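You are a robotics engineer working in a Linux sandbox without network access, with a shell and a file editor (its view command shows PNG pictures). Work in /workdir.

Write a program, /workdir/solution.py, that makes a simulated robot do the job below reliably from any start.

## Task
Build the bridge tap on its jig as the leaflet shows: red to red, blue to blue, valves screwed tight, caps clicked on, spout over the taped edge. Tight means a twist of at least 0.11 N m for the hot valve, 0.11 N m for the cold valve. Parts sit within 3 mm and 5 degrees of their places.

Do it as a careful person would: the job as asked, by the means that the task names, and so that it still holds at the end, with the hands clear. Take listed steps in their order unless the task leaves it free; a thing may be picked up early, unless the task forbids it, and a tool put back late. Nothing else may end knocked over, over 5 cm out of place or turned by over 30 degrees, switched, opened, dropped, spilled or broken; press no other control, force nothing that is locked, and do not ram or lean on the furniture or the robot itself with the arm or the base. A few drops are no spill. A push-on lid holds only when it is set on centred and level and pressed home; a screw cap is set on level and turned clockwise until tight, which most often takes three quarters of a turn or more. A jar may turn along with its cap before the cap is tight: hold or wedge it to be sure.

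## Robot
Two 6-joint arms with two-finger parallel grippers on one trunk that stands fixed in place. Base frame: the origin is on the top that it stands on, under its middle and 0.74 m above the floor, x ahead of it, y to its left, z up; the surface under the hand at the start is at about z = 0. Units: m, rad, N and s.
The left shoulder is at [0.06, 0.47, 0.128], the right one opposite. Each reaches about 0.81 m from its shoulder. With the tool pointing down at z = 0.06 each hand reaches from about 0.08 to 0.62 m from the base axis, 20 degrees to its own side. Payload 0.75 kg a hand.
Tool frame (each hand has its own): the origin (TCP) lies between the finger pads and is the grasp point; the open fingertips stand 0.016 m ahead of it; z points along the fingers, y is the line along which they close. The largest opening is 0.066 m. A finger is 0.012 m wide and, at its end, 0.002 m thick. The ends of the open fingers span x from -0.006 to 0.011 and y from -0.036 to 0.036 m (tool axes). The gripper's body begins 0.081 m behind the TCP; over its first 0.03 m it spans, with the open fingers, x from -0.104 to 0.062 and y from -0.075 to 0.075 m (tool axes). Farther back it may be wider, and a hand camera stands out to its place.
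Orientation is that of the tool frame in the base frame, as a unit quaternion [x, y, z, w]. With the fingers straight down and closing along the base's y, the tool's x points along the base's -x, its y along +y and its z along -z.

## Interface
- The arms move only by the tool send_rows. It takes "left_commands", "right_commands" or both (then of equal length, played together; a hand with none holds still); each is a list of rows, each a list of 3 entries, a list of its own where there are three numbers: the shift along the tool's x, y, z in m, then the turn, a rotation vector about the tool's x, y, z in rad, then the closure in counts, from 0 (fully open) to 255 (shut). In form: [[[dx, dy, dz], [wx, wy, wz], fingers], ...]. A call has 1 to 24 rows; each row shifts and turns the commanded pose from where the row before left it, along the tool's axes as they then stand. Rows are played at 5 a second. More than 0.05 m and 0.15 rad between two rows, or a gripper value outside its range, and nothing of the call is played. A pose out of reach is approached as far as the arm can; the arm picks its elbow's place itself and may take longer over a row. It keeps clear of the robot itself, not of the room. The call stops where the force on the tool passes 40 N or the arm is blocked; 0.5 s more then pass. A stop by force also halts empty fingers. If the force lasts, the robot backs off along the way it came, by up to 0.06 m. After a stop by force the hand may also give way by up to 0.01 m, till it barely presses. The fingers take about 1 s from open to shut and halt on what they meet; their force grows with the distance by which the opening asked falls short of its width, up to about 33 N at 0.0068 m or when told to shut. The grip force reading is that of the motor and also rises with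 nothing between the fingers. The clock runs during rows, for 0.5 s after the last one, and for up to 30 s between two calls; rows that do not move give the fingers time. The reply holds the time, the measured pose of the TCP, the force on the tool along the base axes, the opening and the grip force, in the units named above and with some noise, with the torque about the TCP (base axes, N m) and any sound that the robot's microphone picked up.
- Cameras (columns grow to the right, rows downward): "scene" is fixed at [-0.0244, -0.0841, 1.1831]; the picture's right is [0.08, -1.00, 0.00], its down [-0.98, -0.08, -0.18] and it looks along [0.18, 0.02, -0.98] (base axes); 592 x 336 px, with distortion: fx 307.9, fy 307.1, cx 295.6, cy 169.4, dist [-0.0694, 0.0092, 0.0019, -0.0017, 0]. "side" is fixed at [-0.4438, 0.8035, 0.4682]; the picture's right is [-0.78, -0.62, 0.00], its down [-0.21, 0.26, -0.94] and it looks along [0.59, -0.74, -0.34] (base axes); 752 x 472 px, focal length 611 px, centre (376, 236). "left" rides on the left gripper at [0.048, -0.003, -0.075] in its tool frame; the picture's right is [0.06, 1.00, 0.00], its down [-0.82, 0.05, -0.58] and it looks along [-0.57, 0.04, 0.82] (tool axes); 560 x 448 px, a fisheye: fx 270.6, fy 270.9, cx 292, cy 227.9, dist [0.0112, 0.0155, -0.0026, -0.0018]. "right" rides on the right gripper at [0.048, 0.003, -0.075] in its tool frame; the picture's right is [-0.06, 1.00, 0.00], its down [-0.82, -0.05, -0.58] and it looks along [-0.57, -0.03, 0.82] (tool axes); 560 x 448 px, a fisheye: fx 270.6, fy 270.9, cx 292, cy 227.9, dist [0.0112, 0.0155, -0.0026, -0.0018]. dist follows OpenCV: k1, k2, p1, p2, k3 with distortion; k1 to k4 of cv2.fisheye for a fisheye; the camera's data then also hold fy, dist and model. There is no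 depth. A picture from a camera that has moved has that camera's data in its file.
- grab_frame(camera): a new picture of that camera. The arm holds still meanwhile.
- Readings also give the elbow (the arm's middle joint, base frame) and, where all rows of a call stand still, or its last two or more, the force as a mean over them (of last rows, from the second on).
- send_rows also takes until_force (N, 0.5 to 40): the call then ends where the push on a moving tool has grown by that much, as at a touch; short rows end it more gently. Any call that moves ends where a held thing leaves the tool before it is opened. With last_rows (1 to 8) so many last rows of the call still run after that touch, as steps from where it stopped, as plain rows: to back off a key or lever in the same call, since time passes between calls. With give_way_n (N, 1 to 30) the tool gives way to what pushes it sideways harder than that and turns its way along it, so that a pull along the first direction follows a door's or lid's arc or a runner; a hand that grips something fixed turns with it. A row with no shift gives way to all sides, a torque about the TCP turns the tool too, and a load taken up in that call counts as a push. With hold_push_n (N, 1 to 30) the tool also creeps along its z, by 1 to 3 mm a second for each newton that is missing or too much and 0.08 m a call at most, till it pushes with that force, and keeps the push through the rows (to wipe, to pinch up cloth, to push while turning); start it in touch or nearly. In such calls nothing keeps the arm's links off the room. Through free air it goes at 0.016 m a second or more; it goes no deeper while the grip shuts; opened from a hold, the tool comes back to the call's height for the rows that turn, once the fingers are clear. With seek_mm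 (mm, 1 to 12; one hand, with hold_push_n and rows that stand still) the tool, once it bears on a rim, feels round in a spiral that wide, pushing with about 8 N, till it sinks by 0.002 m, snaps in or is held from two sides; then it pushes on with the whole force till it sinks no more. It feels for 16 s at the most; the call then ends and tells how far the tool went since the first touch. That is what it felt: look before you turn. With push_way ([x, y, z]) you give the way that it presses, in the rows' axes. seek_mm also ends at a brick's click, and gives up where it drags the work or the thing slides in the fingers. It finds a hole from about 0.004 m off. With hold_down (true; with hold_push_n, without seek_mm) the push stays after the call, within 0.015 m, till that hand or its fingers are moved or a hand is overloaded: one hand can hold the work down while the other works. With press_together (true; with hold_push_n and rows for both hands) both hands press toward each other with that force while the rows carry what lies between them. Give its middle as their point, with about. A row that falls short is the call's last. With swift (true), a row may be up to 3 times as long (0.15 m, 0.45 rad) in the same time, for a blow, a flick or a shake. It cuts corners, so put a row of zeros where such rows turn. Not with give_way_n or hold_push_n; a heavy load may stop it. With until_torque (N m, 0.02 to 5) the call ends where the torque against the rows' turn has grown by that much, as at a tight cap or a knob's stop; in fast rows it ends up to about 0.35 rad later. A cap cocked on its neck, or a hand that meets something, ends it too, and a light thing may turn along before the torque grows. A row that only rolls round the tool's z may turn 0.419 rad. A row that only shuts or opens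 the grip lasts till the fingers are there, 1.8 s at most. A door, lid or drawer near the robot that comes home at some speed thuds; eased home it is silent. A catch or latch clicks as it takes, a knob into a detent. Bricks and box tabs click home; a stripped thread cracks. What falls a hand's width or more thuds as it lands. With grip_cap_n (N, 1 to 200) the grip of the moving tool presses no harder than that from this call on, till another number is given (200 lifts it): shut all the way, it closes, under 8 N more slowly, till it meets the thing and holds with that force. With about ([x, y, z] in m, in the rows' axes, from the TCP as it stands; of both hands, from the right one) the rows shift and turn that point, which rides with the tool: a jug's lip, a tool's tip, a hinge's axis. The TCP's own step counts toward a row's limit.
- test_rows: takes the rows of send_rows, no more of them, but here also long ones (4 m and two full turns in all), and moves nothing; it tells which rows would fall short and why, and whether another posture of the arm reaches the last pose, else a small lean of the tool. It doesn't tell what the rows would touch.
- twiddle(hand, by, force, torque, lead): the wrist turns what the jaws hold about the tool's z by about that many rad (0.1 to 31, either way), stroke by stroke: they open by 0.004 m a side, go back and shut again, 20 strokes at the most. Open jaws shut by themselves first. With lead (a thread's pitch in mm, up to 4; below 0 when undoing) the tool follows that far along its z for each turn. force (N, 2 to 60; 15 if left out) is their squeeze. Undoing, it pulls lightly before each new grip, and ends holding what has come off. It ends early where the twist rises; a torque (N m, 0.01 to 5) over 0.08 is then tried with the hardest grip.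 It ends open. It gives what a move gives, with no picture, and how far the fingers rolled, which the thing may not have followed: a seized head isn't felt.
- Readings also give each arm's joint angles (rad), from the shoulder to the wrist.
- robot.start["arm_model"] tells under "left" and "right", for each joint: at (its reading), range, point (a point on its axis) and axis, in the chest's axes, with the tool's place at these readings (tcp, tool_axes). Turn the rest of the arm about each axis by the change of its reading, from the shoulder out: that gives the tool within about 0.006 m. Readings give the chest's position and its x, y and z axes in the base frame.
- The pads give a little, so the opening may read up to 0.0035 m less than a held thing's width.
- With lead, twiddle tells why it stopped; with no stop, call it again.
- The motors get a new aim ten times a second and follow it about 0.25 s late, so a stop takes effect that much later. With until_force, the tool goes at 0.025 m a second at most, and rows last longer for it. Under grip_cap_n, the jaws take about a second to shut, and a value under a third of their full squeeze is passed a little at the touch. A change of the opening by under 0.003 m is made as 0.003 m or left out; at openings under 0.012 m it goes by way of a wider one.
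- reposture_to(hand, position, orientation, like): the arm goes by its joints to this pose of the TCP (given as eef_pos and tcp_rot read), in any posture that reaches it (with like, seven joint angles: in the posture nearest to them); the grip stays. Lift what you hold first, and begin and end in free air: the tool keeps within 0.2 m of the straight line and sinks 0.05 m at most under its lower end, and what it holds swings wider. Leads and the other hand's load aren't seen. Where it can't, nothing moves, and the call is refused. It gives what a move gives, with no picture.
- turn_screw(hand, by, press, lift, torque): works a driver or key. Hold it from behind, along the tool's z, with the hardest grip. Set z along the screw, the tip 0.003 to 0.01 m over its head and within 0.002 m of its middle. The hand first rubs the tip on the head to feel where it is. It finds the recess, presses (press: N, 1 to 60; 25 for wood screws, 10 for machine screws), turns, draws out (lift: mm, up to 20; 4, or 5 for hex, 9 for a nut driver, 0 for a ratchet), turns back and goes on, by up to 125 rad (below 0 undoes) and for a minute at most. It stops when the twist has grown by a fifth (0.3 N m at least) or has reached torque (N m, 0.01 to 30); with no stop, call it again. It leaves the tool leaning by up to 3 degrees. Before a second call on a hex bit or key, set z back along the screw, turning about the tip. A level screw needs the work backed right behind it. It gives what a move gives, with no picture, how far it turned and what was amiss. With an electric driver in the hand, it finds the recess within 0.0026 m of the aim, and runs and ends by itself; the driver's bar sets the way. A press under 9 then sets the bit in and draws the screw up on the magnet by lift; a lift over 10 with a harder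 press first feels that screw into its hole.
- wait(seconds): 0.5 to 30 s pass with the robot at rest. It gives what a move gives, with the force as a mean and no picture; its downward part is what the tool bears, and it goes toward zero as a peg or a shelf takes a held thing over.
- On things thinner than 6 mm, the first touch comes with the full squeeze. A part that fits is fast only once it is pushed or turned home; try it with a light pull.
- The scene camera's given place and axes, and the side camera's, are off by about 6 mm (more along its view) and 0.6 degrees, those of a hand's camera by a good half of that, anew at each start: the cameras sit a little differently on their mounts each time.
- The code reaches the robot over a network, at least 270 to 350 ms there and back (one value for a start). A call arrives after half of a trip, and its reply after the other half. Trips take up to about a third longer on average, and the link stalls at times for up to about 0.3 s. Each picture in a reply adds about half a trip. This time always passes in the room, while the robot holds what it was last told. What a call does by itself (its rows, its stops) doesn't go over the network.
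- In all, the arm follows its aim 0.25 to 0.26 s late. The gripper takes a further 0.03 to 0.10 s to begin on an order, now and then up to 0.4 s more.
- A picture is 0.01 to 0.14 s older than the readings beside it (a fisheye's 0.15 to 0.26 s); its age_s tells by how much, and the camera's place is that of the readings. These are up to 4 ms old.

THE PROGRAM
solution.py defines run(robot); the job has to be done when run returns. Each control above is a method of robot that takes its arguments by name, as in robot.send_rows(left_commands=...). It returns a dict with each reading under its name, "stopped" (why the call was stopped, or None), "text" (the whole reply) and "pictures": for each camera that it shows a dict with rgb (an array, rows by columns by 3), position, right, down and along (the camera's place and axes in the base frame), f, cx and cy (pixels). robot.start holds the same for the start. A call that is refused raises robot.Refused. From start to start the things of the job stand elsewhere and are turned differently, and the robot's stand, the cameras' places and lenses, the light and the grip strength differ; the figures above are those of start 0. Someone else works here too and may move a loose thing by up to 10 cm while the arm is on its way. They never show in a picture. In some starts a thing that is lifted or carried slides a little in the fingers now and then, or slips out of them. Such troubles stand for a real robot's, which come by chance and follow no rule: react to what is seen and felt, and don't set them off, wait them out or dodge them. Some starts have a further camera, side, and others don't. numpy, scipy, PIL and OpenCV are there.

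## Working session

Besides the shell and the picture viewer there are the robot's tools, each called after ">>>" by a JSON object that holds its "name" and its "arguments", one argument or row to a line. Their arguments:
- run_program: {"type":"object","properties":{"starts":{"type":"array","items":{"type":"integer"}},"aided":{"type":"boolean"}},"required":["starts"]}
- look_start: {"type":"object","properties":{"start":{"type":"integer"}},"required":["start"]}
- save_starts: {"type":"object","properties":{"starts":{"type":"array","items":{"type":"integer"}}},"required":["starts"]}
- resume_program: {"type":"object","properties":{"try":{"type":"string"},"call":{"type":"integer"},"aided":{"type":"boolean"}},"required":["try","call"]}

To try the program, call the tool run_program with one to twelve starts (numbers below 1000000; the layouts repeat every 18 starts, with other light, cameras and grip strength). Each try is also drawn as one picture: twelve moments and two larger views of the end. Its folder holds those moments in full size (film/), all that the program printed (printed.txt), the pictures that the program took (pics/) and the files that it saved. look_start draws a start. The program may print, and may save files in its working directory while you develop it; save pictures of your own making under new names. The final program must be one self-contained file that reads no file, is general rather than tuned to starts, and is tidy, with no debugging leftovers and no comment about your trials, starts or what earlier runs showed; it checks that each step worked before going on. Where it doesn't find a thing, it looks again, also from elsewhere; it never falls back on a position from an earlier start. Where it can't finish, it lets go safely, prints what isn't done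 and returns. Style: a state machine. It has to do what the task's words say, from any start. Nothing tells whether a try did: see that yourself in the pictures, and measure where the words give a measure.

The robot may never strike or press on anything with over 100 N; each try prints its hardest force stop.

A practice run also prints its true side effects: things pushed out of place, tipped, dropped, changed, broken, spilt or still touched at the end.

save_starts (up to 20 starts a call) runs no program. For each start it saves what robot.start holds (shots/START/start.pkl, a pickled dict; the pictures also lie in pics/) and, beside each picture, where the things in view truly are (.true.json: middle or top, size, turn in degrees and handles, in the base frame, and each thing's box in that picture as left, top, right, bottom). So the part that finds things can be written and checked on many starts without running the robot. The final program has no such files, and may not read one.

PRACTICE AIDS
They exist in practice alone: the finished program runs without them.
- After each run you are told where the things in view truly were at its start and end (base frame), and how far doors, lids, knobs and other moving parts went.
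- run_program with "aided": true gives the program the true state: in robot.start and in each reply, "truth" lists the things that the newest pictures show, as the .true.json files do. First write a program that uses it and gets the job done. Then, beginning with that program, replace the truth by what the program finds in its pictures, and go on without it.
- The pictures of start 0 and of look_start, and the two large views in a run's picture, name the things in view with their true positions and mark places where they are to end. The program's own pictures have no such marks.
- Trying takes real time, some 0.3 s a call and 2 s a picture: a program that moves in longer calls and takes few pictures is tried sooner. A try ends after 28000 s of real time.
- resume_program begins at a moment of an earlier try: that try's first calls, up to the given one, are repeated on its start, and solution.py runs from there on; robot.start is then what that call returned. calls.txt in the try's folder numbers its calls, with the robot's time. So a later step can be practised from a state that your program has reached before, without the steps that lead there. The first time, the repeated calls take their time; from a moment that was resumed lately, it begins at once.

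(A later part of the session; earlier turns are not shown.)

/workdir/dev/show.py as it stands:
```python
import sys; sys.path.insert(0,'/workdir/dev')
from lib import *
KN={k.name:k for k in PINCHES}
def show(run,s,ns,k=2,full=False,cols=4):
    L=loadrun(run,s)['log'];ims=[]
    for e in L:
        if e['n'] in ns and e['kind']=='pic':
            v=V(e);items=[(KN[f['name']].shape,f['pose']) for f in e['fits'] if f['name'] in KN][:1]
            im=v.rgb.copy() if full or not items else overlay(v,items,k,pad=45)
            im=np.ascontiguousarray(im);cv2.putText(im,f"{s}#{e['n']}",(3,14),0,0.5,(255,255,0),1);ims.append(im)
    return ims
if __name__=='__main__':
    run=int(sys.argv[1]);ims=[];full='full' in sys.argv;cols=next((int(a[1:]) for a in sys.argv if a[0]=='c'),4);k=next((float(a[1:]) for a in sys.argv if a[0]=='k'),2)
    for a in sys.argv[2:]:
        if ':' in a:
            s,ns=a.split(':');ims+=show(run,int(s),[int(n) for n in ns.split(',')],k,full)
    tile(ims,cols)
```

>>> {"name": "run_program", "arguments": {
  "starts": [76,78,80,83,87,88,82,86,74,73,77,81],
  "aided": true
}}

```text
start 76: the program ran to its end; ended at 1251 s after 594 calls; force stops 0; side effects: none; picture: runs/022_start76/film.png
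truly, at the start (base frame, m): tap body middle [0.305, 0.384, 0.061], turned -97.0 degrees; base flange middle [-0.018, 0.186, 0.008], turned -119.0 degrees; valve shroud middle [0.143, -0.003, 0.012], turned -143.0 degrees; cross handle middle [0.221, -0.193, 0.008], turned 163.0 degrees; base flange middle [0.411, 0.173, 0.008], turned 45.0 degrees; valve shroud middle [0.084, 0.118, 0.012], turned 130.0 degrees; cross handle middle [0.211, -0.318, 0.008], turned -24.0 degrees; bearing ring middle [0.403, 0.271, 0.005], turned 90.0 degrees; swan-neck spout middle [0.382, -0.29, 0.116], turned -94.0 degrees; hot valve middle [0.52, -0.307, 0.01], turned -166.0 degrees; red index cap middle [0.445, 0.024, 0.007], turned -148.0 degrees; cold valve middle [0.403, -0.065, 0.01], turned 111.0 degrees; blue index cap middle [0.046, -0.087, 0.007], turned -146.0 degrees; parts board middle [0.404, -0.236, 0.025], turned -94.0 degrees; leaflet middle [0.583, 0.193, 0.133], turned -90.0 degrees
truly, at the end (base frame, m): tap body middle [0.29, 0.05, 0.107], turned -90.0 degrees; base flange middle [0.29, 0.14, 0.038], turned -74.0 degrees; valve shroud middle [0.291, -0.04, 0.153], turned -151.0 degrees; cross handle middle [0.291, 0.14, 0.172], turned -180.0 degrees; base flange middle [0.29, -0.04, 0.038], turned -3.0 degrees; valve shroud middle [0.291, 0.14, 0.153], turned 160.0 degrees; cross handle middle [0.29, -0.04, 0.172], turned 90.0 degrees; bearing ring middle [0.291, 0.049, 0.136], turned 60.0 degrees; swan-neck spout middle [0.234, 0.049, 0.235], turned -89.0 degrees; hot valve middle [0.29, 0.14, 0.156], turned -164.0 degrees; red index cap middle [0.29, 0.14, 0.187], turned -167.0 degrees; cold valve middle [0.29, -0.04, 0.156], turned 123.0 degrees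; blue index cap middle [0.29, -0.04, 0.187], turned -162.0 degrees; parts board middle [0.403, -0.236, 0.025], turned -95.0 degrees
cross handle (red): the part is not where it was

start 78: the program ran to its end; ended at 1179 s after 592 calls; force stops 0; side effects: none; picture: runs/022_start78/film.png
truly, at the start (base frame, m): tap body middle [0.29, 0.417, 0.061], turned 169.0 degrees; base flange middle [0.402, 0.248, 0.008], turned 144.0 degrees; valve shroud middle [0.229, 0.303, 0.012], turned 107.0 degrees; cross handle middle [0.166, -0.157, 0.008], turned 166.0 degrees; base flange middle [0.429, 0.084, 0.008], turned 83.0 degrees; valve shroud middle [0.169, 0.009, 0.012], turned 103.0 degrees; cross handle middle [0.375, -0.409, 0.008], turned -106.0 degrees; bearing ring middle [0.17, -0.06, 0.005], turned -23.0 degrees; swan-neck spout middle [0.382, -0.299, 0.116], turned -92.0 degrees; hot valve middle [0.417, -0.011, 0.01], turned 169.0 degrees; red index cap middle [0.152, -0.313, 0.007], turned -133.0 degrees; cold valve middle [0.27, -0.327, 0.01], turned 64.0 degrees; blue index cap middle [0.164, 0.111, 0.007], turned 140.0 degrees; parts board middle [0.402, -0.244, 0.025], turned -92.0 degrees; leaflet middle [0.604, -0.015, 0.133], turned -91.0 degrees
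truly, at the end (base frame, m): tap body middle [0.29, 0.05, 0.107], turned -90.0 degrees; base flange middle [0.29, 0.14, 0.038], turned 104.0 degrees; valve shroud middle [0.29, 0.139, 0.153], turned 92.0 degrees; cross handle middle [0.29, 0.14, 0.172], turned -179.0 degrees; base flange middle [0.29, -0.04, 0.038], turned 36.0 degrees; valve shroud middle [0.29, -0.04, 0.153], turned 88.0 degrees; cross handle middle [0.29, -0.04, 0.172], turned -90.0 degrees; bearing ring middle [0.29, 0.05, 0.136], turned 68.0 degrees; swan-neck spout middle [0.233, 0.049, 0.235], turned -89.0 degrees; hot valve middle [0.29, 0.14, 0.156], turned 59.0 degrees; red index cap middle [0.29, 0.14, 0.187], turned 27.0 degrees; cold valve middle [0.29, -0.04, 0.156], turned 73.0 degrees; blue index cap middle [0.29, -0.04, 0.187], turned 135.0 degrees; parts board middle [0.402, -0.245, 0.025], turned -92.0 degrees

start 80: the program ran to its end; ended at 2572 s after 1004 calls; force stops 1, the hardest at 44 N; side effects: none; picture: runs/022_start80/film.png
truly, at the start (base frame, m): tap body middle [0.405, 0.318, 0.061], turned 81.0 degrees; base flange middle [0.304, 0.253, 0.008], turned 159.0 degrees; valve shroud middle [0.128, 0.035, 0.012], turned -178.0 degrees; cross handle middle [0.138, -0.222, 0.008], turned 78.0 degrees; base flange middle [0.146, 0.142, 0.008], turned -101.0 degrees; valve shroud middle [0.146, -0.026, 0.012], turned -153.0 degrees; cross handle middle [0.03, -0.264, 0.008], turned -163.0 degrees; bearing ring middle [0.123, -0.099, 0.005], turned 92.0 degrees; swan-neck spout middle [0.378, -0.392, 0.116], turned -89.0 degrees; hot valve middle [0.211, -0.092, 0.01], turned -98.0 degrees; red index cap middle [0.337, -0.195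, 0.007], turned 11.0 degrees; cold valve middle [0.441, -0.172, 0.01], turned -136.0 degrees; blue index cap middle [0.207, -0.22, 0.007], turned 144.0 degrees; parts board middle [0.395, -0.337, 0.025], turned -89.0 degrees; leaflet middle [0.594, -0.005, 0.133], turned -90.0 degrees
truly, at the end (base frame, m): tap body middle [0.323, -0.263, 0.037], turned -87.0 degrees; base flange middle [0.29, 0.09, 0.038], turned 159.0 degrees; valve shroud middle [0.364, -0.171, 0.027], turned 133.0 degrees; cross handle middle [0.383, -0.17, 0.028], turned 93.0 degrees; base flange middle [0.29, -0.09, 0.038], turned -114.0 degrees; valve shroud middle [0.374, -0.35, 0.046], turned -116.0 degrees; cross handle middle [0.394, -0.349, 0.047], turned -86.0 degrees; bearing ring middle [0.123, -0.099, 0.005], turned 92.0 degrees; swan-neck spout middle [0.379, -0.396, 0.116], turned -86.0 degrees; hot valve middle [0.367, -0.171, 0.028], turned 93.0 degrees; red index cap middle [0.398, -0.169, 0.028], turned -87.0 degrees; cold valve middle [0.378, -0.35, 0.047], turned 93.0 degrees; blue index cap middle [0.409, -0.348, 0.047], turned 93.0 degrees; parts board middle [0.395, -0.337, 0.025], turned -89.0 degrees
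base flange (red): the part is not where it was
base flange (blue): the part is not between the fingers
index cap (blue): the part has shifted in the fingers
index cap (blue): the part has shifted in the fingers
index cap (blue): the right arm did not arrive (stopped in row 13 (right hand): the force on the tool passed its limit at 44 N (the readings are from after the stop); the commanded pose is now the measured one)
index cap (blue): the part is not to be seen
index cap (blue): the part is not to be seen
index cap (blue): the part is not to be seen
index cap (blue): the part is not to be seen
Not done: index cap (blue), bearing ring, spout

start 83: the program ran to its end; ended at 1469 s after 675 calls; force stops 0; side effects: none; picture: runs/022_start83/film.png
truly, at the start (base frame, m): tap body middle [0.416, 0.396, 0.061], turned -111.0 degrees; base flange middle [0.478, 0.045, 0.008], turned -19.0 degrees; valve shroud middle [0.237, 0.2, 0.012], turned 12.0 degrees; cross handle middle [0.244, -0.214, 0.008], turned -116.0 degrees; base flange middle [0.226, 0.35, 0.008], turned 146.0 degrees; valve shroud middle [0.156, 0.002, 0.012], turned -7.0 degrees; cross handle middle [0.298, -0.304, 0.008], turned -107.0 degrees; bearing ring middle [0.225, 0.07, 0.005], turned -168.0 degrees; swan-neck spout middle [0.424, -0.361, 0.116], turned -85.0 degrees; hot valve middle [0.244, -0.407, 0.01], turned -120.0 degrees; red index cap middle [0.086, -0.245, 0.007], turned 134.0 degrees; cold valve middle [0.238, -0.023, 0.01], turned -44.0 degrees; blue index cap middle [0.12, -0.061, 0.007], turned 173.0 degrees; parts board middle [0.437, -0.304, 0.025], turned -85.0 degrees; leaflet middle [0.66, 0.066, 0.133], turned -91.0 degrees
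truly, at the end (base frame, m): tap body middle [0.34, 0.0, 0.107], turned -90.0 degrees; base flange middle [0.34, -0.09, 0.038], turned -37.0 degrees; valve shroud middle [0.341, 0.089, 0.153], turned 27.0 degrees; cross handle middle [0.34, 0.089, 0.172], turned -91.0 degrees; base flange middle [0.34, 0.09, 0.038], turned 132.0 degrees; valve shroud middle [0.34, -0.09, 0.153], turned -22.0 degrees; cross handle middle [0.34, -0.09, 0.172], turned -180.0 degrees; bearing ring middle [0.34, 0.0, 0.136], turned 162.0 degrees; swan-neck spout middle [0.283, 0.0, 0.235], turned -90.0 degrees; hot valve middle [0.34, 0.09, 0.156], turned 165.0 degrees; red index cap middle [0.34, 0.09, 0.187], turned -138.0 degrees; cold valve middle [0.34, -0.09, 0.156], turned 118.0 degrees; blue index cap middle [0.34, -0.09, 0.187], turned 141.0 degrees; parts board middle [0.436, -0.304, 0.025], turned -85.0 degrees

start 87: the program ran to its end; ended at 1309 s after 623 calls; force stops 0; side effects: none; picture: runs/022_start87/film.png
truly, at the start (base frame, m): tap body middle [0.5, 0.407, 0.061], turned -66.0 degrees; base flange middle [0.443, -0.036, 0.008], turned -131.0 degrees; valve shroud middle [0.19, 0.018, 0.012], turned 40.0 degrees; cross handle middle [0.034, -0.216, 0.008], turned 152.0 degrees; base flange middle [0.221, 0.206, 0.008], turned -156.0 degrees; valve shroud middle [0.166, 0.11, 0.012], turned -60.0 degrees; cross handle middle [0.17, -0.242, 0.008], turned 152.0 degrees; bearing ring middle [0.441, -0.118, 0.005], turned -151.0 degrees; swan-neck spout middle [0.488, -0.343, 0.116], turned -86.0 degrees; hot valve middle [0.321, -0.237, 0.01], turned -95.0 degrees; red index cap middle [0.219, -0.098, 0.007], turned 162.0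 degrees; cold valve middle [0.122, -0.143, 0.01], turned 50.0 degrees; blue index cap middle [0.148, -0.081, 0.007], turned 90.0 degrees; parts board middle [0.502, -0.287, 0.025], turned -86.0 degrees; leaflet middle [0.625, 0.052, 0.133], turned -80.0 degrees
truly, at the end (base frame, m): tap body middle [0.34, 0.0, 0.107], turned -90.0 degrees; base flange middle [0.34, -0.09, 0.038], turned -58.0 degrees; valve shroud middle [0.341, -0.09, 0.153], turned 24.0 degrees; cross handle middle [0.341, 0.09, 0.172], turned 179.0 degrees; base flange middle [0.34, 0.09, 0.038], turned -157.0 degrees; valve shroud middle [0.341, 0.09, 0.153], turned -45.0 degrees; cross handle middle [0.341, -0.09, 0.172], turned 90.0 degrees; bearing ring middle [0.34, 0.0, 0.136], turned -106.0 degrees; swan-neck spout middle [0.283, 0.0, 0.235], turned -90.0 degrees; hot valve middle [0.34, 0.09, 0.156], turned -134.0 degrees; red index cap middle [0.34, 0.09, 0.187], turned 162.0 degrees; cold valve middle [0.34, -0.09, 0.156], turned -78.0 degrees; blue index cap middle [0.34, -0.09, 0.187], turned 78.0 degrees; parts board middle [0.502, -0.287, 0.025], turned -86.0 degrees

start 88: the program ran to its end; ended at 1488 s after 704 calls; force stops 0; side effects: none; picture: runs/022_start88/film.png
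truly, at the start (base frame, m): tap body middle [0.432, 0.278, 0.061], turned 128.0 degrees; base flange middle [0.478, 0.028, 0.008], turned 125.0 degrees; valve shroud middle [0.133, -0.125, 0.012], turned 127.0 degrees; cross handle middle [0.242, -0.272, 0.008], turned -128.0 degrees; base flange middle [0.215, 0.188, 0.008], turned 25.0 degrees; valve shroud middle [0.49, 0.109, 0.012], turned -147.0 degrees; cross handle middle [0.248, -0.178, 0.008], turned 80.0 degrees; bearing ring middle [0.201, 0.027, 0.005], turned -43.0 degrees; swan-neck spout middle [0.412, -0.345, 0.116], turned -90.0 degrees; hot valve middle [0.368, -0.164, 0.01], turned 174.0 degrees; red index cap middle [0.395, -0.423, 0.007], turned 58.0 degrees; cold valve middle [0.506, -0.075, 0.01], turned -79.0 degrees; blue index cap middle [0.264, -0.417, 0.007], turned 61.0 degrees; parts board middle [0.43, -0.29, 0.025], turned -90.0 degrees; leaflet middle [0.65, 0.172, 0.133], turned -93.0 degrees
truly, at the end (base frame, m): tap body middle [0.34, 0.0, 0.107], turned -90.0 degrees; base flange middle [0.34, 0.09, 0.038], turned 106.0 degrees; valve shroud middle [0.339, -0.09, 0.153], turned 99.0 degrees; cross handle middle [0.34, -0.09, 0.172], turned -90.0 degrees; base flange middle [0.34, -0.09, 0.038], turned 145.0 degrees; valve shroud middle [0.34, 0.089, 0.153], turned -163.0 degrees; cross handle middle [0.34, 0.09, 0.172], turned -180.0 degrees; bearing ring middle [0.34, 0.0, 0.136], turned -27.0 degrees; swan-neck spout middle [0.283, -0.001, 0.235], turned -89.0 degrees; red index cap middle [0.34, 0.09, 0.187], turned 12.0 degrees; cold valve middle [0.34, -0.09, 0.156], turned -81.0 degrees; blue index cap middle [0.34, -0.09, 0.187], turned -119.0 degrees; parts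 board middle [0.43, -0.29, 0.025], turned -90.0 degrees
base flange (blue): the part is not to be seen

start 82: the program ran to its end; ended at 1283 s after 584 calls; force stops 0; side effects: none; picture: runs/022_start82/film.png
truly, at the start (base frame, m): tap body middle [0.339, 0.333, 0.061], turned -169.0 degrees; base flange middle [0.444, 0.087, 0.008], turned -141.0 degrees; valve shroud middle [0.165, 0.036, 0.012], turned 16.0 degrees; cross handle middle [0.392, -0.002, 0.008], turned -93.0 degrees; base flange middle [0.106, 0.332, 0.008], turned 137.0 degrees; valve shroud middle [0.222, 0.426, 0.012], turned -169.0 degrees; cross handle middle [0.094, -0.256, 0.008], turned -99.0 degrees; bearing ring middle [0.444, 0.197, 0.005], turned -99.0 degrees; swan-neck spout middle [0.333, -0.289, 0.116], turned -92.0 degrees; hot valve middle [0.559, -0.201, 0.01], turned -98.0 degrees; red index cap middle [0.199, -0.233, 0.007], turned 115.0 degrees; cold valve middle [0.443, -0.088, 0.01], turned -156.0 degrees; blue index cap middle [0.141, -0.121, 0.007], turned 158.0 degrees; parts board middle [0.353, -0.235, 0.025], turned -92.0 degrees; leaflet middle [0.611, 0.085, 0.133], turned -91.0 degrees
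truly, at the end (base frame, m): tap body middle [0.29, 0.049, 0.107], turned -90.0 degrees; base flange middle [0.29, -0.04, 0.038], turned -157.0 degrees; valve shroud middle [0.29, -0.04, 0.153], turned 30.0 degrees; cross handle middle [0.29, 0.139, 0.172], turned -179.0 degrees; base flange middle [0.29, 0.14, 0.038], turned 151.0 degrees; valve shroud middle [0.29, 0.14, 0.153], turned 40.0 degrees; cross handle middle [0.29, -0.041, 0.172], turned 89.0 degrees; bearing ring middle [0.29, 0.05, 0.136], turned -114.0 degrees; swan-neck spout middle [0.233, 0.05, 0.235], turned -90.0 degrees; hot valve middle [0.29, 0.139, 0.156], turned -109.0 degrees; red index cap middle [0.29, 0.139, 0.187], turned 136.0 degrees; cold valve middle [0.29, -0.041, 0.156], turned -103.0 degrees; blue index cap middle [0.29, -0.041, 0.187], turned 136.0 degrees; parts board middle [0.353, -0.235, 0.025], turned -93.0 degrees

start 86: the program ran to its end; ended at 1346 s after 620 calls; force stops 0; side effects: none; picture: runs/022_start86/film.png
truly, at the start (base frame, m): tap body middle [0.435, 0.297, 0.061], turned -60.0 degrees; base flange middle [0.221, 0.158, 0.008], turned -86.0 degrees; valve shroud middle [0.225, 0.349, 0.012], turned 131.0 degrees; cross handle middle [0.206, -0.054, 0.008], turned -43.0 degrees; base flange middle [0.418, 0.46, 0.008], turned 129.0 degrees; valve shroud middle [0.061, 0.16, 0.012], turned 153.0 degrees; cross handle middle [0.473, 0.1, 0.008], turned -96.0 degrees; bearing ring middle [0.327, 0.379, 0.005], turned 151.0 degrees; swan-neck spout middle [0.41, -0.25, 0.116], turned -103.0 degrees; hot valve middle [0.486, -0.024, 0.01], turned -155.0 degrees; red index cap middle [0.3, -0.165, 0.007], turned -114.0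 degrees; cold valve middle [0.134, -0.086, 0.01], turned -99.0 degrees; blue index cap middle [0.26, -0.35, 0.007], turned -157.0 degrees; parts board middle [0.44, -0.2, 0.025], turned -103.0 degrees; leaflet middle [0.644, 0.221, 0.133], turned -87.0 degrees
truly, at the end (base frame, m): tap body middle [0.34, 0.1, 0.107], turned -90.0 degrees; base flange middle [0.34, 0.01, 0.038], turned -132.0 degrees; valve shroud middle [0.341, 0.19, 0.153], turned -93.0 degrees; cross handle middle [0.34, 0.01, 0.172], turned 0.0 degrees; base flange middle [0.34, 0.19, 0.038], turned 55.0 degrees; valve shroud middle [0.341, 0.01, 0.153], turned -176.0 degrees; cross handle middle [0.341, 0.19, 0.172], turned -90.0 degrees; bearing ring middle [0.34, 0.1, 0.136], turned 106.0 degrees; swan-neck spout middle [0.283, 0.1, 0.235], turned -90.0 degrees; hot valve middle [0.34, 0.19, 0.156], turned -120.0 degrees; red index cap middle [0.34, 0.19, 0.187], turned -89.0 degrees; cold valve middle [0.34, 0.01, 0.156], turned 177.0 degrees; blue index cap middle [0.34, 0.01, 0.187], turned 9.0 degrees
index cap (red): the part is not where it was

start 74: the program ran to its end; ended at 1234 s after 581 calls; force stops 0; side effects: none; picture: runs/022_start74/film.png
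truly, at the start (base frame, m): tap body middle [0.299, 0.418, 0.061], turned 7.0 degrees; base flange middle [0.149, 0.098, 0.008], turned 16.0 degrees; valve shroud middle [0.393, 0.205, 0.012], turned -146.0 degrees; cross handle middle [0.328, -0.259, 0.008], turned 163.0 degrees; base flange middle [0.228, 0.306, 0.008], turned 111.0 degrees; valve shroud middle [0.473, 0.037, 0.012], turned -166.0 degrees; cross handle middle [0.181, -0.323, 0.008], turned 11.0 degrees; bearing ring middle [0.053, -0.069, 0.005], turned 114.0 degrees; swan-neck spout middle [0.482, -0.342, 0.116], turned -100.0 degrees; hot valve middle [0.476, -0.048, 0.01], turned -101.0 degrees; red index cap middle [0.238, 0.014, 0.007], turned -167.0 degrees; cold valve middle [0.236, -0.092, 0.01], turned -114.0 degrees; blue index cap middle [0.199, -0.246, 0.007], turned -78.0 degrees; parts board middle [0.51, -0.291, 0.025], turned -100.0 degrees; leaflet middle [0.637, 0.172, 0.133], turned -98.0 degrees
truly, at the end (base frame, m): tap body middle [0.34, 0.0, 0.107], turned -90.0 degrees; base flange middle [0.34, -0.09, 0.038], turned 84.0 degrees; valve shroud middle [0.34, 0.09, 0.153], turned -130.0 degrees; cross handle middle [0.34, 0.09, 0.172], turned -180.0 degrees; base flange middle [0.34, 0.09, 0.038], turned 111.0 degrees; valve shroud middle [0.34, -0.089, 0.153], turned 158.0 degrees; cross handle middle [0.34, -0.09, 0.172], turned -89.0 degrees; bearing ring middle [0.34, 0.0, 0.136], turned 72.0 degrees; swan-neck spout middle [0.284, -0.002, 0.235], turned -88.0 degrees; hot valve middle [0.34, 0.09, 0.156], turned -90.0 degrees; red index cap middle [0.34, 0.09, 0.187], turned -165.0 degrees; cold valve middle [0.34, -0.09, 0.156], turned 164.0 degrees; blue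 index cap middle [0.34, -0.09, 0.187], turned -93.0 degrees; parts board middle [0.51, -0.292, 0.025], turned -100.0 degrees
base flange (blue): the right arm did not arrive (stopped in row 12 (right hand): the held thing left the tool; the commanded pose is now the measured one)

start 73: the program ran to its end; ended at 1139 s after 559 calls; force stops 0; side effects: none; picture: runs/022_start73/film.png
truly, at the start (base frame, m): tap body middle [0.278, 0.263, 0.061], turned -105.0 degrees; base flange middle [0.094, 0.309, 0.008], turned -166.0 degrees; valve shroud middle [0.379, -0.091, 0.012], turned -111.0 degrees; cross handle middle [0.023, -0.287, 0.008], turned -113.0 degrees; base flange middle [0.11, 0.228, 0.008], turned 43.0 degrees; valve shroud middle [0.403, 0.275, 0.012], turned -37.0 degrees; cross handle middle [0.169, -0.352, 0.008], turned -167.0 degrees; bearing ring middle [0.015, 0.127, 0.005], turned -149.0 degrees; swan-neck spout middle [0.312, -0.395, 0.116], turned -90.0 degrees; hot valve middle [0.367, -0.17, 0.01], turned -177.0 degrees; red index cap middle [0.134, 0.035, 0.007], turned 23.0 degrees; cold valve middle [0.423, -0.485, 0.01], turned 175.0 degrees; blue index cap middle [0.14, -0.287, 0.007], turned 44.0 degrees; parts board middle [0.33, -0.34, 0.025], turned -90.0 degrees
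truly, at the end (base frame, m): tap body middle [0.24, -0.05, 0.107], turned -90.0 degrees; base flange middle [0.24, 0.04, 0.038], turned -91.0 degrees; valve shroud middle [0.24, -0.14, 0.153], turned -98.0 degrees; cross handle middle [0.24, 0.04, 0.172], turned -1.0 degrees; base flange middle [0.24, -0.14, 0.038], turned -152.0 degrees; valve shroud middle [0.24, 0.039, 0.153], turned -70.0 degrees; cross handle middle [0.24, -0.14, 0.172], turned -90.0 degrees; bearing ring middle [0.24, -0.05, 0.136], turned 165.0 degrees; swan-neck spout middle [0.183, -0.051, 0.235], turned -89.0 degrees; hot valve middle [0.24, 0.04, 0.156], turned -102.0 degrees; red index cap middle [0.24, 0.04, 0.187], turned -4.0 degrees; cold valve middle [0.24, -0.14, 0.156], turned 119.0 degrees; blue index cap middle [0.24, -0.14, 0.187], turned 172.0 degrees; parts board middle [0.33, -0.34, 0.025], turned -90.0 degrees; mug middle [0.6, -0.65, 0.048], turned -160.0 degrees

start 77: the program ran to its end; ended at 1280 s after 605 calls; force stops 0; side effects: none; picture: runs/022_start77/film.png
truly, at the start (base frame, m): tap body middle [0.495, 0.411, 0.061], turned 6.0 degrees; base flange middle [0.169, 0.021, 0.008], turned -9.0 degrees; valve shroud middle [0.119, 0.168, 0.012], turned -61.0 degrees; cross handle middle [0.285, -0.265, 0.008], turned -92.0 degrees; base flange middle [0.232, 0.2, 0.008], turned 26.0 degrees; valve shroud middle [0.295, 0.341, 0.012], turned 160.0 degrees; cross handle middle [0.076, -0.196, 0.008], turned -154.0 degrees; bearing ring middle [0.198, 0.092, 0.005], turned -53.0 degrees; swan-neck spout middle [0.395, -0.336, 0.116], turned -94.0 degrees; hot valve middle [0.478, -0.44, 0.01], turned 14.0 degrees; red index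 cap middle [0.199, -0.288, 0.007], turned 0.0 degrees; cold valve middle [0.237, -0.08, 0.01], turned 32.0 degrees; blue index cap middle [0.442, 0.084, 0.007], turned -135.0 degrees; parts board middle [0.416, -0.282, 0.025], turned -93.0 degrees; leaflet middle [0.654, 0.035, 0.133], turned -92.0 degrees
truly, at the end (base frame, m): tap body middle [0.34, 0.0, 0.107], turned -90.0 degrees; base flange middle [0.34, -0.09, 0.038], turned -24.0 degrees; valve shroud middle [0.34, -0.089, 0.153], turned -92.0 degrees; cross handle middle [0.34, -0.09, 0.172], turned 90.0 degrees; base flange middle [0.34, 0.09, 0.038], turned 26.0 degrees; valve shroud middle [0.34, 0.09, 0.153], turned 133.0 degrees; cross handle middle [0.34, 0.09, 0.172], turned -179.0 degrees; bearing ring middle [0.34, 0.0, 0.136], turned -52.0 degrees; swan-neck spout middle [0.283, 0.0, 0.235], turned -89.0 degrees; hot valve middle [0.34, 0.09, 0.156], turned -163.0 degrees; red index cap middle [0.34, 0.09, 0.187], turned 121.0 degrees; cold valve middle [0.34, -0.09, 0.156], turned 164.0 degrees; blue index cap middle [0.34, -0.09, 0.187], turned -62.0 degrees; parts board middle [0.417, -0.283, 0.025], turned -93.0 degrees
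valve (red): the part is not where it was

start 81: the program ran to its end; ended at 1216 s after 584 calls; force stops 0; side effects: none; picture: runs/022_start81/film.png
truly, at the start (base frame, m): tap body middle [0.312, 0.455, 0.061], turned -85.0 degrees; base flange middle [0.091, 0.061, 0.008], turned 21.0 degrees; valve shroud middle [0.353, 0.188, 0.012], turned 109.0 degrees; cross handle middle [0.457, -0.05, 0.008], turned 100.0 degrees; base flange middle [0.451, 0.166, 0.008], turned -58.0 degrees; valve shroud middle [0.189, 0.036, 0.012], turned 102.0 degrees; cross handle middle [0.153, -0.058, 0.008], turned 100.0 degrees; bearing ring middle [0.484, 0.083, 0.005], turned -82.0 degrees; swan-neck spout middle [0.391, -0.324, 0.116], turned -86.0 degrees; hot valve middle [0.425, -0.488, 0.01], turned -107.0 degrees; red index cap middle [0.274, -0.331, 0.007], turned 141.0 degrees; cold valve middle [0.095, -0.141, 0.01], turned -55.0 degrees; blue index cap middle [0.164, 0.088, 0.007], turned 56.0 degrees; parts board middle [0.405, -0.268, 0.025], turned -86.0 degrees; leaflet middle [0.653, -0.043, 0.133], turned -91.0 degrees
truly, at the end (base frame, m): tap body middle [0.34, 0.0, 0.107], turned -90.0 degrees; base flange middle [0.34, -0.09, 0.038], turned 17.0 degrees; valve shroud middle [0.34, 0.09, 0.153], turned -9.0 degrees; cross handle middle [0.34, 0.09, 0.172], turned -178.0 degrees; base flange middle [0.34, 0.09, 0.038], turned -86.0 degrees; valve shroud middle [0.339, -0.09, 0.153], turned 87.0 degrees; cross handle middle [0.34, -0.09, 0.172], turned 90.0 degrees; bearing ring middle [0.34, 0.0, 0.136], turned -97.0 degrees; swan-neck spout middle [0.283, -0.002, 0.235], turned -88.0 degrees; hot valve middle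 [0.34, 0.09, 0.156], turned -135.0 degrees; red index cap middle [0.34, 0.09, 0.187], turned -84.0 degrees; cold valve middle [0.34, -0.09, 0.156], turned -134.0 degrees; blue index cap middle [0.34, -0.09, 0.187], turned 42.0 degrees; parts board middle [0.404, -0.268, 0.025], turned -87.0 degrees
valve (red): the part is not where it was
```

```bash
cd /workdir && awk '/plan:index cap \(blue\)/{f=1} f' runs/022_start80/trace.txt | cut -c1-230 | head -110
```

```text
[500 t=996] plan:index cap (blue)
  right tilt 0 price 0.2 final True w 19+15
[500 t=996] approach:index cap (blue)
  #504 fit index cap 0.89 n=67 sur=0.2 d=[-0.3  1.4  0. ] r=[ 0. -0.  0.]
  #504 fit index cap 0.48 n=103 sur=1.1 d=[-0.1 -0.5 -2.2] r=[ 1.3 -0.1  0. ]
[504 t=1006] grasp:index cap (blue)
  settle 0x [-0.2 -0.7  0.3] [-0.2 -0.7  0.3] [ 0.2 -0.3  0.1]
  settle 1x [0.8 0.1 1.5] [-0.2  0.1 -0.7] [-0.2  0.2  0.1]
  width 17.8 F [-0.3 -0.8 -2.7]
[510 t=1021] align:index cap (blue)
  #511 fit index cap 0.70 n=54 sur=0.2 d=[-0.1  0.1 -0.3] r=[-0.2  0.2 -0. ]
  #511 fit index cap 0.64 n=51 sur=1.8 d=[0.2 0.5 4.3] r=[-0.3  0.4  0. ]
  #511 fit index cap 0.46 n=49 sur=1.5 d=[1.7 2.4 1.9] r=[-0.6  0.   0. ]
  #511 fit assembly 0.64 n=423 sur=1.0 d=[-0.  -0.4 -0.4] r=[-0.  -0.1  0. ]
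  settle 0x [ 0.3 -0.3  0. ] [ 0.3 -0.3  0. ] [-0.1  0.   0. ]
[512 t=1024] enter:index cap (blue)
  settle 1x [ 0.3 -0.3 11. ] [-0.  -0.3  1.8] [-0.2  0.1  0.1]
  #514 fit index cap 0.67 n=51 sur=0.1 d=[ 0. -0. -0.] r=[-0.1 -0.1  0. ]
  #514 fit index cap 0.47 n=31 sur=1.3 d=[1.3 1.9 2.4] r=[ 1.8 -1.1 -0. ]
  #514 fit index cap 0.79 n=14 sur=0.2 d=[0.3 0.4 0. ] r=[ 0.3 -0.2 -0. ]
  entered insert depth 17.1 lean 0.2
[514 t=1026] insert:index cap (blue)
  #515 {'hold_push_n': 12} [] F=[1.6, 2.1, 13.1] w=0.0178 z=0.2011
  #516 {'hold_push_n': 21} ['heard: snap'] F=[0.4, 0.6, 22.9] w=0.0178 z=0.2002
  #517 {'hold_push_n': 1} [] F=[-0.1, -2.4, 2.8] w=0.0178 z=0.2002
  #518 fit index cap 0.42 n=20 sur=0.5 d=[-0.4 -0.4  0.2] r=[-1.5  1.2  0. ]
  #518 fit index cap 0.00 n=0 sur=0.0 d=[-2.8 -2.8 -0.9] r=[-3.4  3.6  0.1]
  #518 fit index cap 0.00 n=0 sur=0.0 d=[0. 0. 0.] r=[0. 0. 0.]
  TROUBLE the part has shifted in the fingers
[522 t=1041] align:index cap (blue)
  #523 fit index cap 0.43 n=56 sur=0.3 d=[-0.1 -0.1  0.3] r=[ 0.4  0.2 -0. ]
  #523 fit index cap 0.38 n=60 sur=0.8 d=[1.2 1.5 0.8] r=[ 1.2 -1.  -0. ]
  #523 fit index cap 0.32 n=67 sur=1.4 d=[2.3 2.7 1.6] r=[ 1.2 -1.5 -0. ]
  TROUBLE the part has shifted in the fingers
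[524 t=1043] put_back:index cap (blue)
  #525 {} ['stops so far: 1, the hardest at 44 N', 'stopped in row 13 (right hand): the force on the tool passed its limit at 44 N (the readings are from after the stop)'] F=[0.4, 1.6, -6.5] w=0.0099 z=0.258
  TROUBLE the right arm did not arrive (stopped in row 13 (right hand): the force on the tool passed its limit at 44 N (the readings are from after the stop); the commanded pose is now the measured one)
[525 t=1047] recover:index cap (blue)
  #526 {} ['heard: thud, thud', 'stops so far: 1, the hardest at 44 N'] F=[0.4, -0.7, -1.7] w=0.0339 z=0.2579
  #527 {} ['stops so far: 1, the hardest at 44 N'] F=[0.4, -0.5, -1.3] w=0.0339 z=0.3068
[527 t=1051] search:index cap (blue)
  #528 {} ['stops so far: 1, the hardest at 44 N'] F=[-1.2, -1.3, -2.8] w=0.0659 z=0.3079
  #529 {} ['stops so far: 1, the hardest at 44 N'] F=[-0.4, -1.5, -1.0] w=0.0659 z=0.226
  #530 view at [ 232.7 -173.3  306.5] 309 spots 1 kinds 1.3 s
[530 t=1056] search:index cap (blue)
  #531 {} ['stops so far: 1, the hardest at 44 N'] F=[-5.0, -3.3, -2.8] w=0.0659 z=0.2279
  #532 view at [ 387.7 -229.7  308.2] 131 spots 1 kinds 1.0 s
  #532 SEEN index cap red [ 397.9 -167.6    9.4] lean 89 merit 0.89 kept  true 1 mm red index cap tilt 90
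[532 t=1063] examine:index cap (blue)
  #533 {} ['stops so far: 1, the hardest at 44 N'] F=[1.6, 1.3, -0.5] w=0.0659 z=0.0988
  #534 view at [ 380.5 -265.8  139.2] 9 spots 6 kinds 0.9 s
  #534 fit index cap 0.70 n=96 sur=1.4 d=[ 2.2 10.9 -0. ] r=[ 0.2 -3.8 -3. ]
  #534 fit index cap 0.51 n=92 sur=0.8 d=[ 0.5 -0.3  0.5] r=[ 0.1 -2.9 -3. ]
[534 t=1069] search:index cap (blue)
  #535 {} ['stops so far: 1, the hardest at 44 N'] F=[0.9, 2.1, 1.2] w=0.0659 z=0.232
  #536 view at [  49.2 -220.2  310.6] 98 spots 1 kinds 0.3 s
[536 t=1077] search:index cap (blue)
  #537 {} ['stops so far: 1, the hardest at 44 N'] F=[-3.0, -7.3, -2.8] w=0.0659 z=0.2238
  #538 view at [223.9  73.5 302. ] 129 spots 1 kinds 0.6 s
[538 t=1083] search:index cap (blue)
  #539 {} ['stops so far: 1, the hardest at 44 N'] F=[3.0, 2.3, 2.1] w=0.0659 z=0.273
  #540 {} ['stops so far: 1, the hardest at 44 N'] F=[2.3, 0.1, 0.0] w=0.0659 z=0.2269
  #541 view at [ 286.  -438.6  307.1] 91 spots 1 kinds 0.3 s
[541 t=1093] search:index cap (blue)
  #542 {} ['stops so far: 1, the hardest at 44 N'] F=[0.1, -0.2, -3.2] w=0.0659 z=0.301
  #543 {} ['stops so far: 1, the hardest at 44 N'] F=[-1.0, -0.2, -0.4] w=0.0659 z=0.2995
  #544 {} ['stops so far: 1, the hardest at 44 N'] F=[0.6, -0.4, 1.3] w=0.0659 z=0.2205
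  #545 view at [231.2 246.6 305.5] 254 spots 1 kinds 0.3 s
[545 t=1102] search:index cap (blue)
  #546 {} ['stops so far: 1, the hardest at 44 N'] F=[1.0, 0.0, -1.1] w=0.0659 z=0.3008
  #547 {} ['stops so far: 1, the hardest at 44 N'] F=[-3.4, -0.1, -1.4] w=0.0659 z=0.2601
  #548 {} ['stops so far: 1, the hardest at 44 N'] F=[-5.5, -1.2, -1.5] w=0.0659 z=0.1978
  #549 view at [ 565.3 -314.1  281.5] 97 spots 1 kinds 0.1 s
[549 t=1114] search:index cap (blue)
  #550 {} ['stops so far: 1, the hardest at 44 N'] F=[2.9, 2.4, 0.6] w=0.0659 z=0.2276
  #551 view at [361.1 -46.5 306.4] 2 spots 1 kinds 0.2 s
[551 t=1118] search:index cap (blue)
  #552 {} ['stops so far: 1, the hardest at 44 N'] F=[4.2, 0.5, 1.9] w=0.0659 z=0.2937
  #553 {} ['stops so far: 1, the hardest at 44 N'] F=[3.1, -0.4, 1.5] w=0.0659 z=0.3012
  #554 {} ['stops so far: 1, the hardest at 44 N'] F=[2.8, -1.3, 2.4] w=0.0659 z=0.2567
  #555 {} ['stops so far: 1, the hardest at 44 N'] F=[1.0, -1.7, 2.0] w=0.0659 z=0.2219
  #556 view at [ 47.2 207.5 306.6] 86 spots 1 kinds 0.0 s
[556 t=1133] search:index cap (blue)
  #557 {} ['stops so far: 1, the hardest at 44 N'] F=[-2.7, 0.5, -1.7] w=0.0659 z=0.2593
  #558 {} ['stops so far: 1, the hardest at 44 N'] F=[-3.6, -1.2, -3.3] w=0.0659 z=0.2956
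  #559 {} ['stops so far: 1, the hardest at 44 N'] F=[-2.9, -0.8, -1.1] w=0.0659 z=0.2562
  #560 {} ['stops so far: 1, the hardest at 44 N'] F=[-3.1, -2.4, -1.2] w=0.0659 z=0.1925
  #561 view at [ 473.9 -117.6  278.5] 5 spots 1 kinds 0.0 s
[561 t=1150] search:index cap (blue)
  #562 {} ['stops so far: 1, the hardest at 44 N'] F=[4.1, 1.5, 1.2] w=0.0659 z=0.2615
  #563 {} ['stops so far: 1, the hardest at 44 N'] F=[2.6, -0.9, 1.8] w=0.0659 z=0.3007
  #564 {} ['stops so far: 1, the hardest at 44 N'] F=[-2.9, 1.7, -0.3] w=0.0659 z=0.2235
  #565 view at [478.7 228.5 307.8] 119 spots 1 kinds 0.0 s
[565 t=1165] search:index cap (blue)
  #566 {} ['stops so far: 1, the hardest at 44 N'] F=[-3.6, 5.1, -1.7] w=0.0659 z=0.1995
  #567 {} ['stops so far: 1, the hardest at 44 N'] F=[-0.1, 1.1, -0.2] w=0.0659 z=0.177
  #568 view at [  25.8 -112.4  275.2] 12 spots 1 kinds 0.0 s
[568 t=1173] search:index cap (blue)
  #569 {} ['stops so far: 1, the hardest at 44 N'] F=[4.5, -2.9, 1.4] w=0.0659 z=0.2763
  #570 {} ['stops so far: 1, the hardest at 44 N'] F=[3.3, 0.3, 2.6] w=0.0659 z=0.2967
  #571 {} ['stops so far: 1, the hardest at 44 N'] F=[-0.6, 1.1, -0.4] w=0.0659 z=0.2169
  #572 view at [ 240.5 -540.6  301.5] 22 spots 1 kinds 0.1 s
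[572 t=1184] search:index cap (blue)
  #573 {} ['stops so far: 1, the hardest at 44 N'] F=[-3.0, -0.9, -2.0] w=0.0659 z=0.2458
  #574 {} ['stops so far: 1, the hardest at 44 N'] F=[-1.5, -2.1, -1.2] w=0.0659 z=0.1924
  #575 view at [ 475.9 -155.7  278.5] 6 spots 1 kinds 0.0 s
[575 t=1196] search:index cap (blue)
  #576 {} ['stops so far: 1, the hardest at 44 N'] F=[4.2, 1.3, 1.5] w=0.0659 z=0.2587
  #577 {} ['stops so far: 1, the hardest at 44 N'] F=[2.4, -0.4, 0.9] w=0.0659 z=0.3026
  #578 {} ['stops so far: 1, the hardest at 44 N'] F=[-5.0, 1.8, -2.0] w=0.0659 z=0.2818
```

```bash
cd /workdir && grep -oh "heard: [a-z, ]*" runs/0{13,14,15,17,19,22}_*/trace.txt | sort | uniq -c; python3 dev/show.py 22 80:511,514,518,523 c4 k3; grep -h "TROUBLE" runs/022_*/trace.txt | cut -c1-100 | sort | uniq -c; grep -h "foot-seat" runs/022_*/trace.txt | awk '{gsub(/[\[\]]/," "); if ($4<-3 || $4>7.5) print}' | head -20
```

```text
     63 heard: snap
      1 heard: thud
      1 heard: thud, thud
      2   TROUBLE the part has shifted in the fingers
      1   TROUBLE the part is not between the fingers
      5   TROUBLE the part is not to be seen
      5   TROUBLE the part is not where it was
      1   TROUBLE the right arm did not arrive (stopped in row 12 (right hand): the held thing left the tool
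      1   TROUBLE the right arm did not arrive (stopped in row 13 (right hand): the force on the tool passed
  foot-seat   -0.4   1.1 -13.4  lean 1.6
  foot-seat   -0.6  -1.3 -13.1  lean 1.4
  foot-seat   -1.1   1.6 -14.1  lean 0.2
  foot-seat   -1.   -1.2 -16.3  lean 0.2
  foot-seat   -0.7   1.5 -13.   lean 1.6
  foot-seat   -1.   -1.5 -15.   lean 0.4
  foot-seat   -2.5  -3.4 -16.8  lean 2.6
  foot-seat   -0.4   1.  -13.7  lean 1.3
  foot-seat   -1.1  -1.3 -13.8  lean 0.7
  foot-seat   -0.8   0.9 -13.5  lean 0.4
  foot-seat   -0.7  -1.2 -15.1  lean 0.8
  foot-seat   -0.9  -1.9 -14.7  lean 1.1
  foot-seat   -0.3   1.2 -14.2  lean 1.0
  foot-seat   -0.8  -1.3 -14.3  lean 0.5
  foot-seat   -0.6   1.1 -15.1  lean 0.9
  foot-seat   -1.1  -1.4 -14.5  lean 0.6
```

View /workdir/my/a.png

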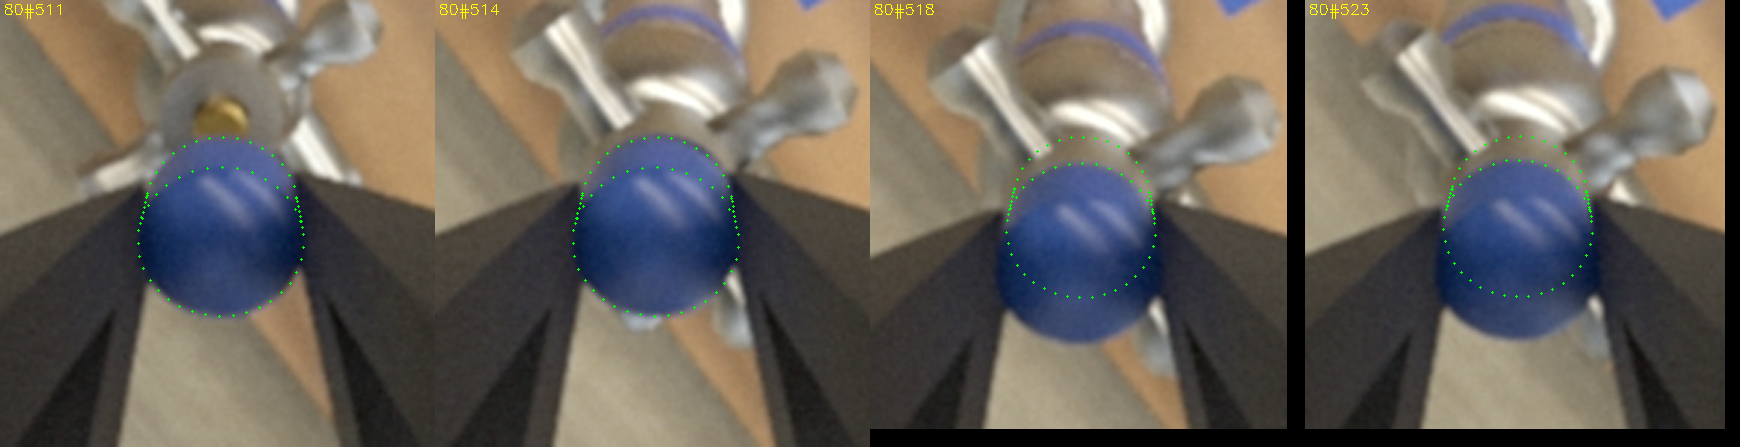

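```bash
cd /workdir && cat > dev/q4.py <<'E'
import re,glob,collections
rows=[]
for f in sorted(glob.glob('/workdir/runs/0[12][2359]_*/trace.txt')):
    state='';cur=collections.defaultdict(list)
    for l in open(f):
        if l.startswith('['): state=l.split('] ')[1].strip()
        m=re.match(r'  #(\d+) fit (.*?) ([\d.]+) n=(\d+) sur=([\d.]+) d=\[(.*?)\]',l)
        if m and m[2]!='assembly' and state.split(':')[0] in('align','enter','insert','set_down'):
            cur[(int(m[1]),state)].append((float(m[3]),int(m[4]),float(m[5]),[float(x) for x in m[6].split()]))
    for (n,state),F in cur.items():
        if len(F)==3: rows.append((f.split('/')[3],n,state,F))
print(len(rows));C=collections.Counter()
for run,n,state,F in rows:
    old=max(range(3),key=lambda i:F[i][0]-0.004*F[i][2]**2+0.04*(i==0))
    top=max(f[1] for f in F)
    new=max(range(3),key=lambda i:F[i][0]*min(F[i][1]/top/0.95,1)-0.004*F[i][2]**2+0.04*(i==0))
    C[state.split(' (')[0],old,new]+=1
    if new and (old!=new or C[state.split(' (')[0],old,new]<3): print(run,n,state,old,new,[(f[0],f[1],f[2],f[3][2]) for f in F])
for k in sorted(C):
    if k[1] or k[2]: print(k,C[k])
E
python3 dev/q4.py; grep -A8 "insert:valve shroud (red)" runs/022_start76/trace.txt | cut -c1-150
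```

```text
1456
013_start36 319 enter:valve shroud (red) 2 2 [(0.13, 48, 3.1, -0.5), (0.23, 45, 3.1, 2.5), (0.27, 50, 1.4, -0.0)]
013_start37 343 insert:valve shroud (red) 2 2 [(0.65, 42, 0.5, -0.9), (0.56, 43, 0.7, -0.1), (0.78, 39, 1.6, -3.6)]
013_start37 374 insert:valve shroud (blue) 2 2 [(0.56, 37, 1.1, -0.5), (0.59, 36, 1.4, 1.3), (0.85, 38, 1.1, -2.1)]
013_start38 316 insert:valve shroud (red) 1 1 [(0.69, 37, 0.4, -0.2), (0.75, 38, 0.5, -0.6), (0.72, 39, 1.6, -3.5)]
013_start38 349 insert:valve shroud (blue) 0 2 [(0.74, 28, 0.4, 0.5), (0.57, 18, 2.4, 5.9), (0.73, 38, 2.4, -5.4)]
013_start40 127 align:tap body 2 2 [(0.31, 329, 2.5, 2.1), (0.53, 360, 1.0, 0.2), (0.68, 364, 2.6, 6.0)]
013_start40 312 insert:valve shroud (red) 0 2 [(0.79, 34, 0.5, -0.3), (0.73, 26, 1.8, 4.1), (0.81, 38, 1.2, -2.8)]
013_start42 438 align:index cap (red) 0 1 [(0.86, 37, 1.2, -0.7), (0.67, 55, 0.9, 2.0), (0.58, 57, 0.7, 1.2)]
013_start47 357 insert:valve shroud (red) 0 2 [(0.84, 15, 0.2, -0.1), (0.62, 16, 0.5, -0.2), (0.74, 39, 1.6, -3.5)]
013_start47 385 insert:valve shroud (blue) 0 2 [(0.76, 33, 0.2, -0.1), (0.62, 20, 1.8, 4.0), (0.76, 39, 1.9, -3.6)]
013_start47 562 insert:spout 0 1 [(0.68, 80, 0.1, -0.2), (0.72, 87, 0.1, -0.1), (0.59, 97, 0.3, -0.7)]
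013_start52 142 enter:tap body 1 1 [(0.61, 326, 0.8, -0.9), (0.71, 321, 2.5, 6.1), (0.39, 332, 1.5, 2.3)]
015_start55 365 insert:valve shroud (blue) 0 2 [(0.7, 28, 0.3, 0.7), (0.66, 41, 2.1, -4.6), (0.74, 43, 0.9, -0.7)]
015_start67 343 insert:valve shroud (blue) 0 2 [(0.72, 39, 0.2, -0.3), (0.76, 20, 1.9, 4.3), (0.75, 46, 2.0, -3.5)]
015_start68 146 align:tap body 1 1 [(0.39, 266, 1.3, -2.5), (0.53, 274, 1.2, 1.1), (0.29, 275, 0.9, 0.3)]
022_start74 391 insert:valve shroud (blue) 0 1 [(0.75, 29, 0.3, 0.3), (0.63, 43, 0.6, -0.2), (0.47, 46, 0.7, 1.3)]
022_start76 141 enter:tap body 1 1 [(0.37, 386, 1.3, 1.5), (0.71, 385, 3.1, 6.3), (0.27, 378, 3.0, 6.4)]
022_start76 368 insert:valve shroud (blue) 0 2 [(0.81, 26, 0.3, -0.3), (0.74, 38, 0.7, -0.1), (0.78, 46, 1.5, -3.0)]
022_start86 397 insert:valve shroud (red) 0 2 [(0.75, 38, 0.3, -0.3), (0.75, 19, 2.0, 4.6), (0.75, 46, 1.7, -4.0)]
022_start87 376 insert:valve shroud (red) 0 2 [(0.75, 29, 0.1, -0.0), (0.73, 21, 2.0, 4.7), (0.73, 43, 1.1, -2.0)]
022_start87 405 insert:valve shroud (blue) 0 2 [(0.74, 24, 0.2, 0.3), (0.63, 23, 2.2, 5.3), (0.73, 45, 1.4, -2.4)]
022_start88 434 insert:valve shroud (red) 0 2 [(0.72, 40, 0.7, -0.8), (0.7, 32, 1.9, 4.1), (0.7, 47, 1.6, -3.3)]
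('align:index cap', 0, 1) 1
('align:tap body', 1, 1) 1
('align:tap body', 2, 2) 1
('enter:index cap', 1, 0) 1
('enter:index cap', 2, 0) 2
('enter:tap body', 1, 1) 2
('enter:valve shroud', 2, 2) 1
('insert:index cap', 2, 0) 1
('insert:spout', 0, 1) 1
('insert:valve shroud', 0, 1) 1
('insert:valve shroud', 0, 2) 11
('insert:valve shroud', 1, 0) 1
('insert:valve shroud', 1, 1) 1
('insert:valve shroud', 2, 0) 5
('insert:valve shroud', 2, 2) 30
[330 t=731] insert:valve shroud (red)
  #334 {'hold_push_n': 5} [] F=[1.1, -0.7, 6.7] w=0.0304 z=0.1617
  #335 fit valve shroud 0.74 n=36 sur=0.3 d=[ 0.2 -0.3 -0.4] r=[-1.2 -0.7  0. ]
  #335 fit valve shroud 0.74 n=31 sur=0.6 d=[-0.2  0.8 -1. ] r=[0.8 0.3 0.1]
  #335 fit valve shroud 0.63 n=45 sur=1.3 d=[-1.   1.9 -2.6] r=[2.2 1.1 0. ]
  foot-seat [ 0.5 -0.8  0.6] lean 1.8
[339 t=746] check:valve shroud (red)
  #340 fit assembly 0.71 n=542 sur=1.0 d=[ 0.1 -0.4  0.3] r=[ 0.  -0.  -0.1]
  #340 fit valve shroud 0.65 n=59 sur=0.6 d=[0.1 0.2 0.2] r=[ 0.9 -0.6 -0. ]
```

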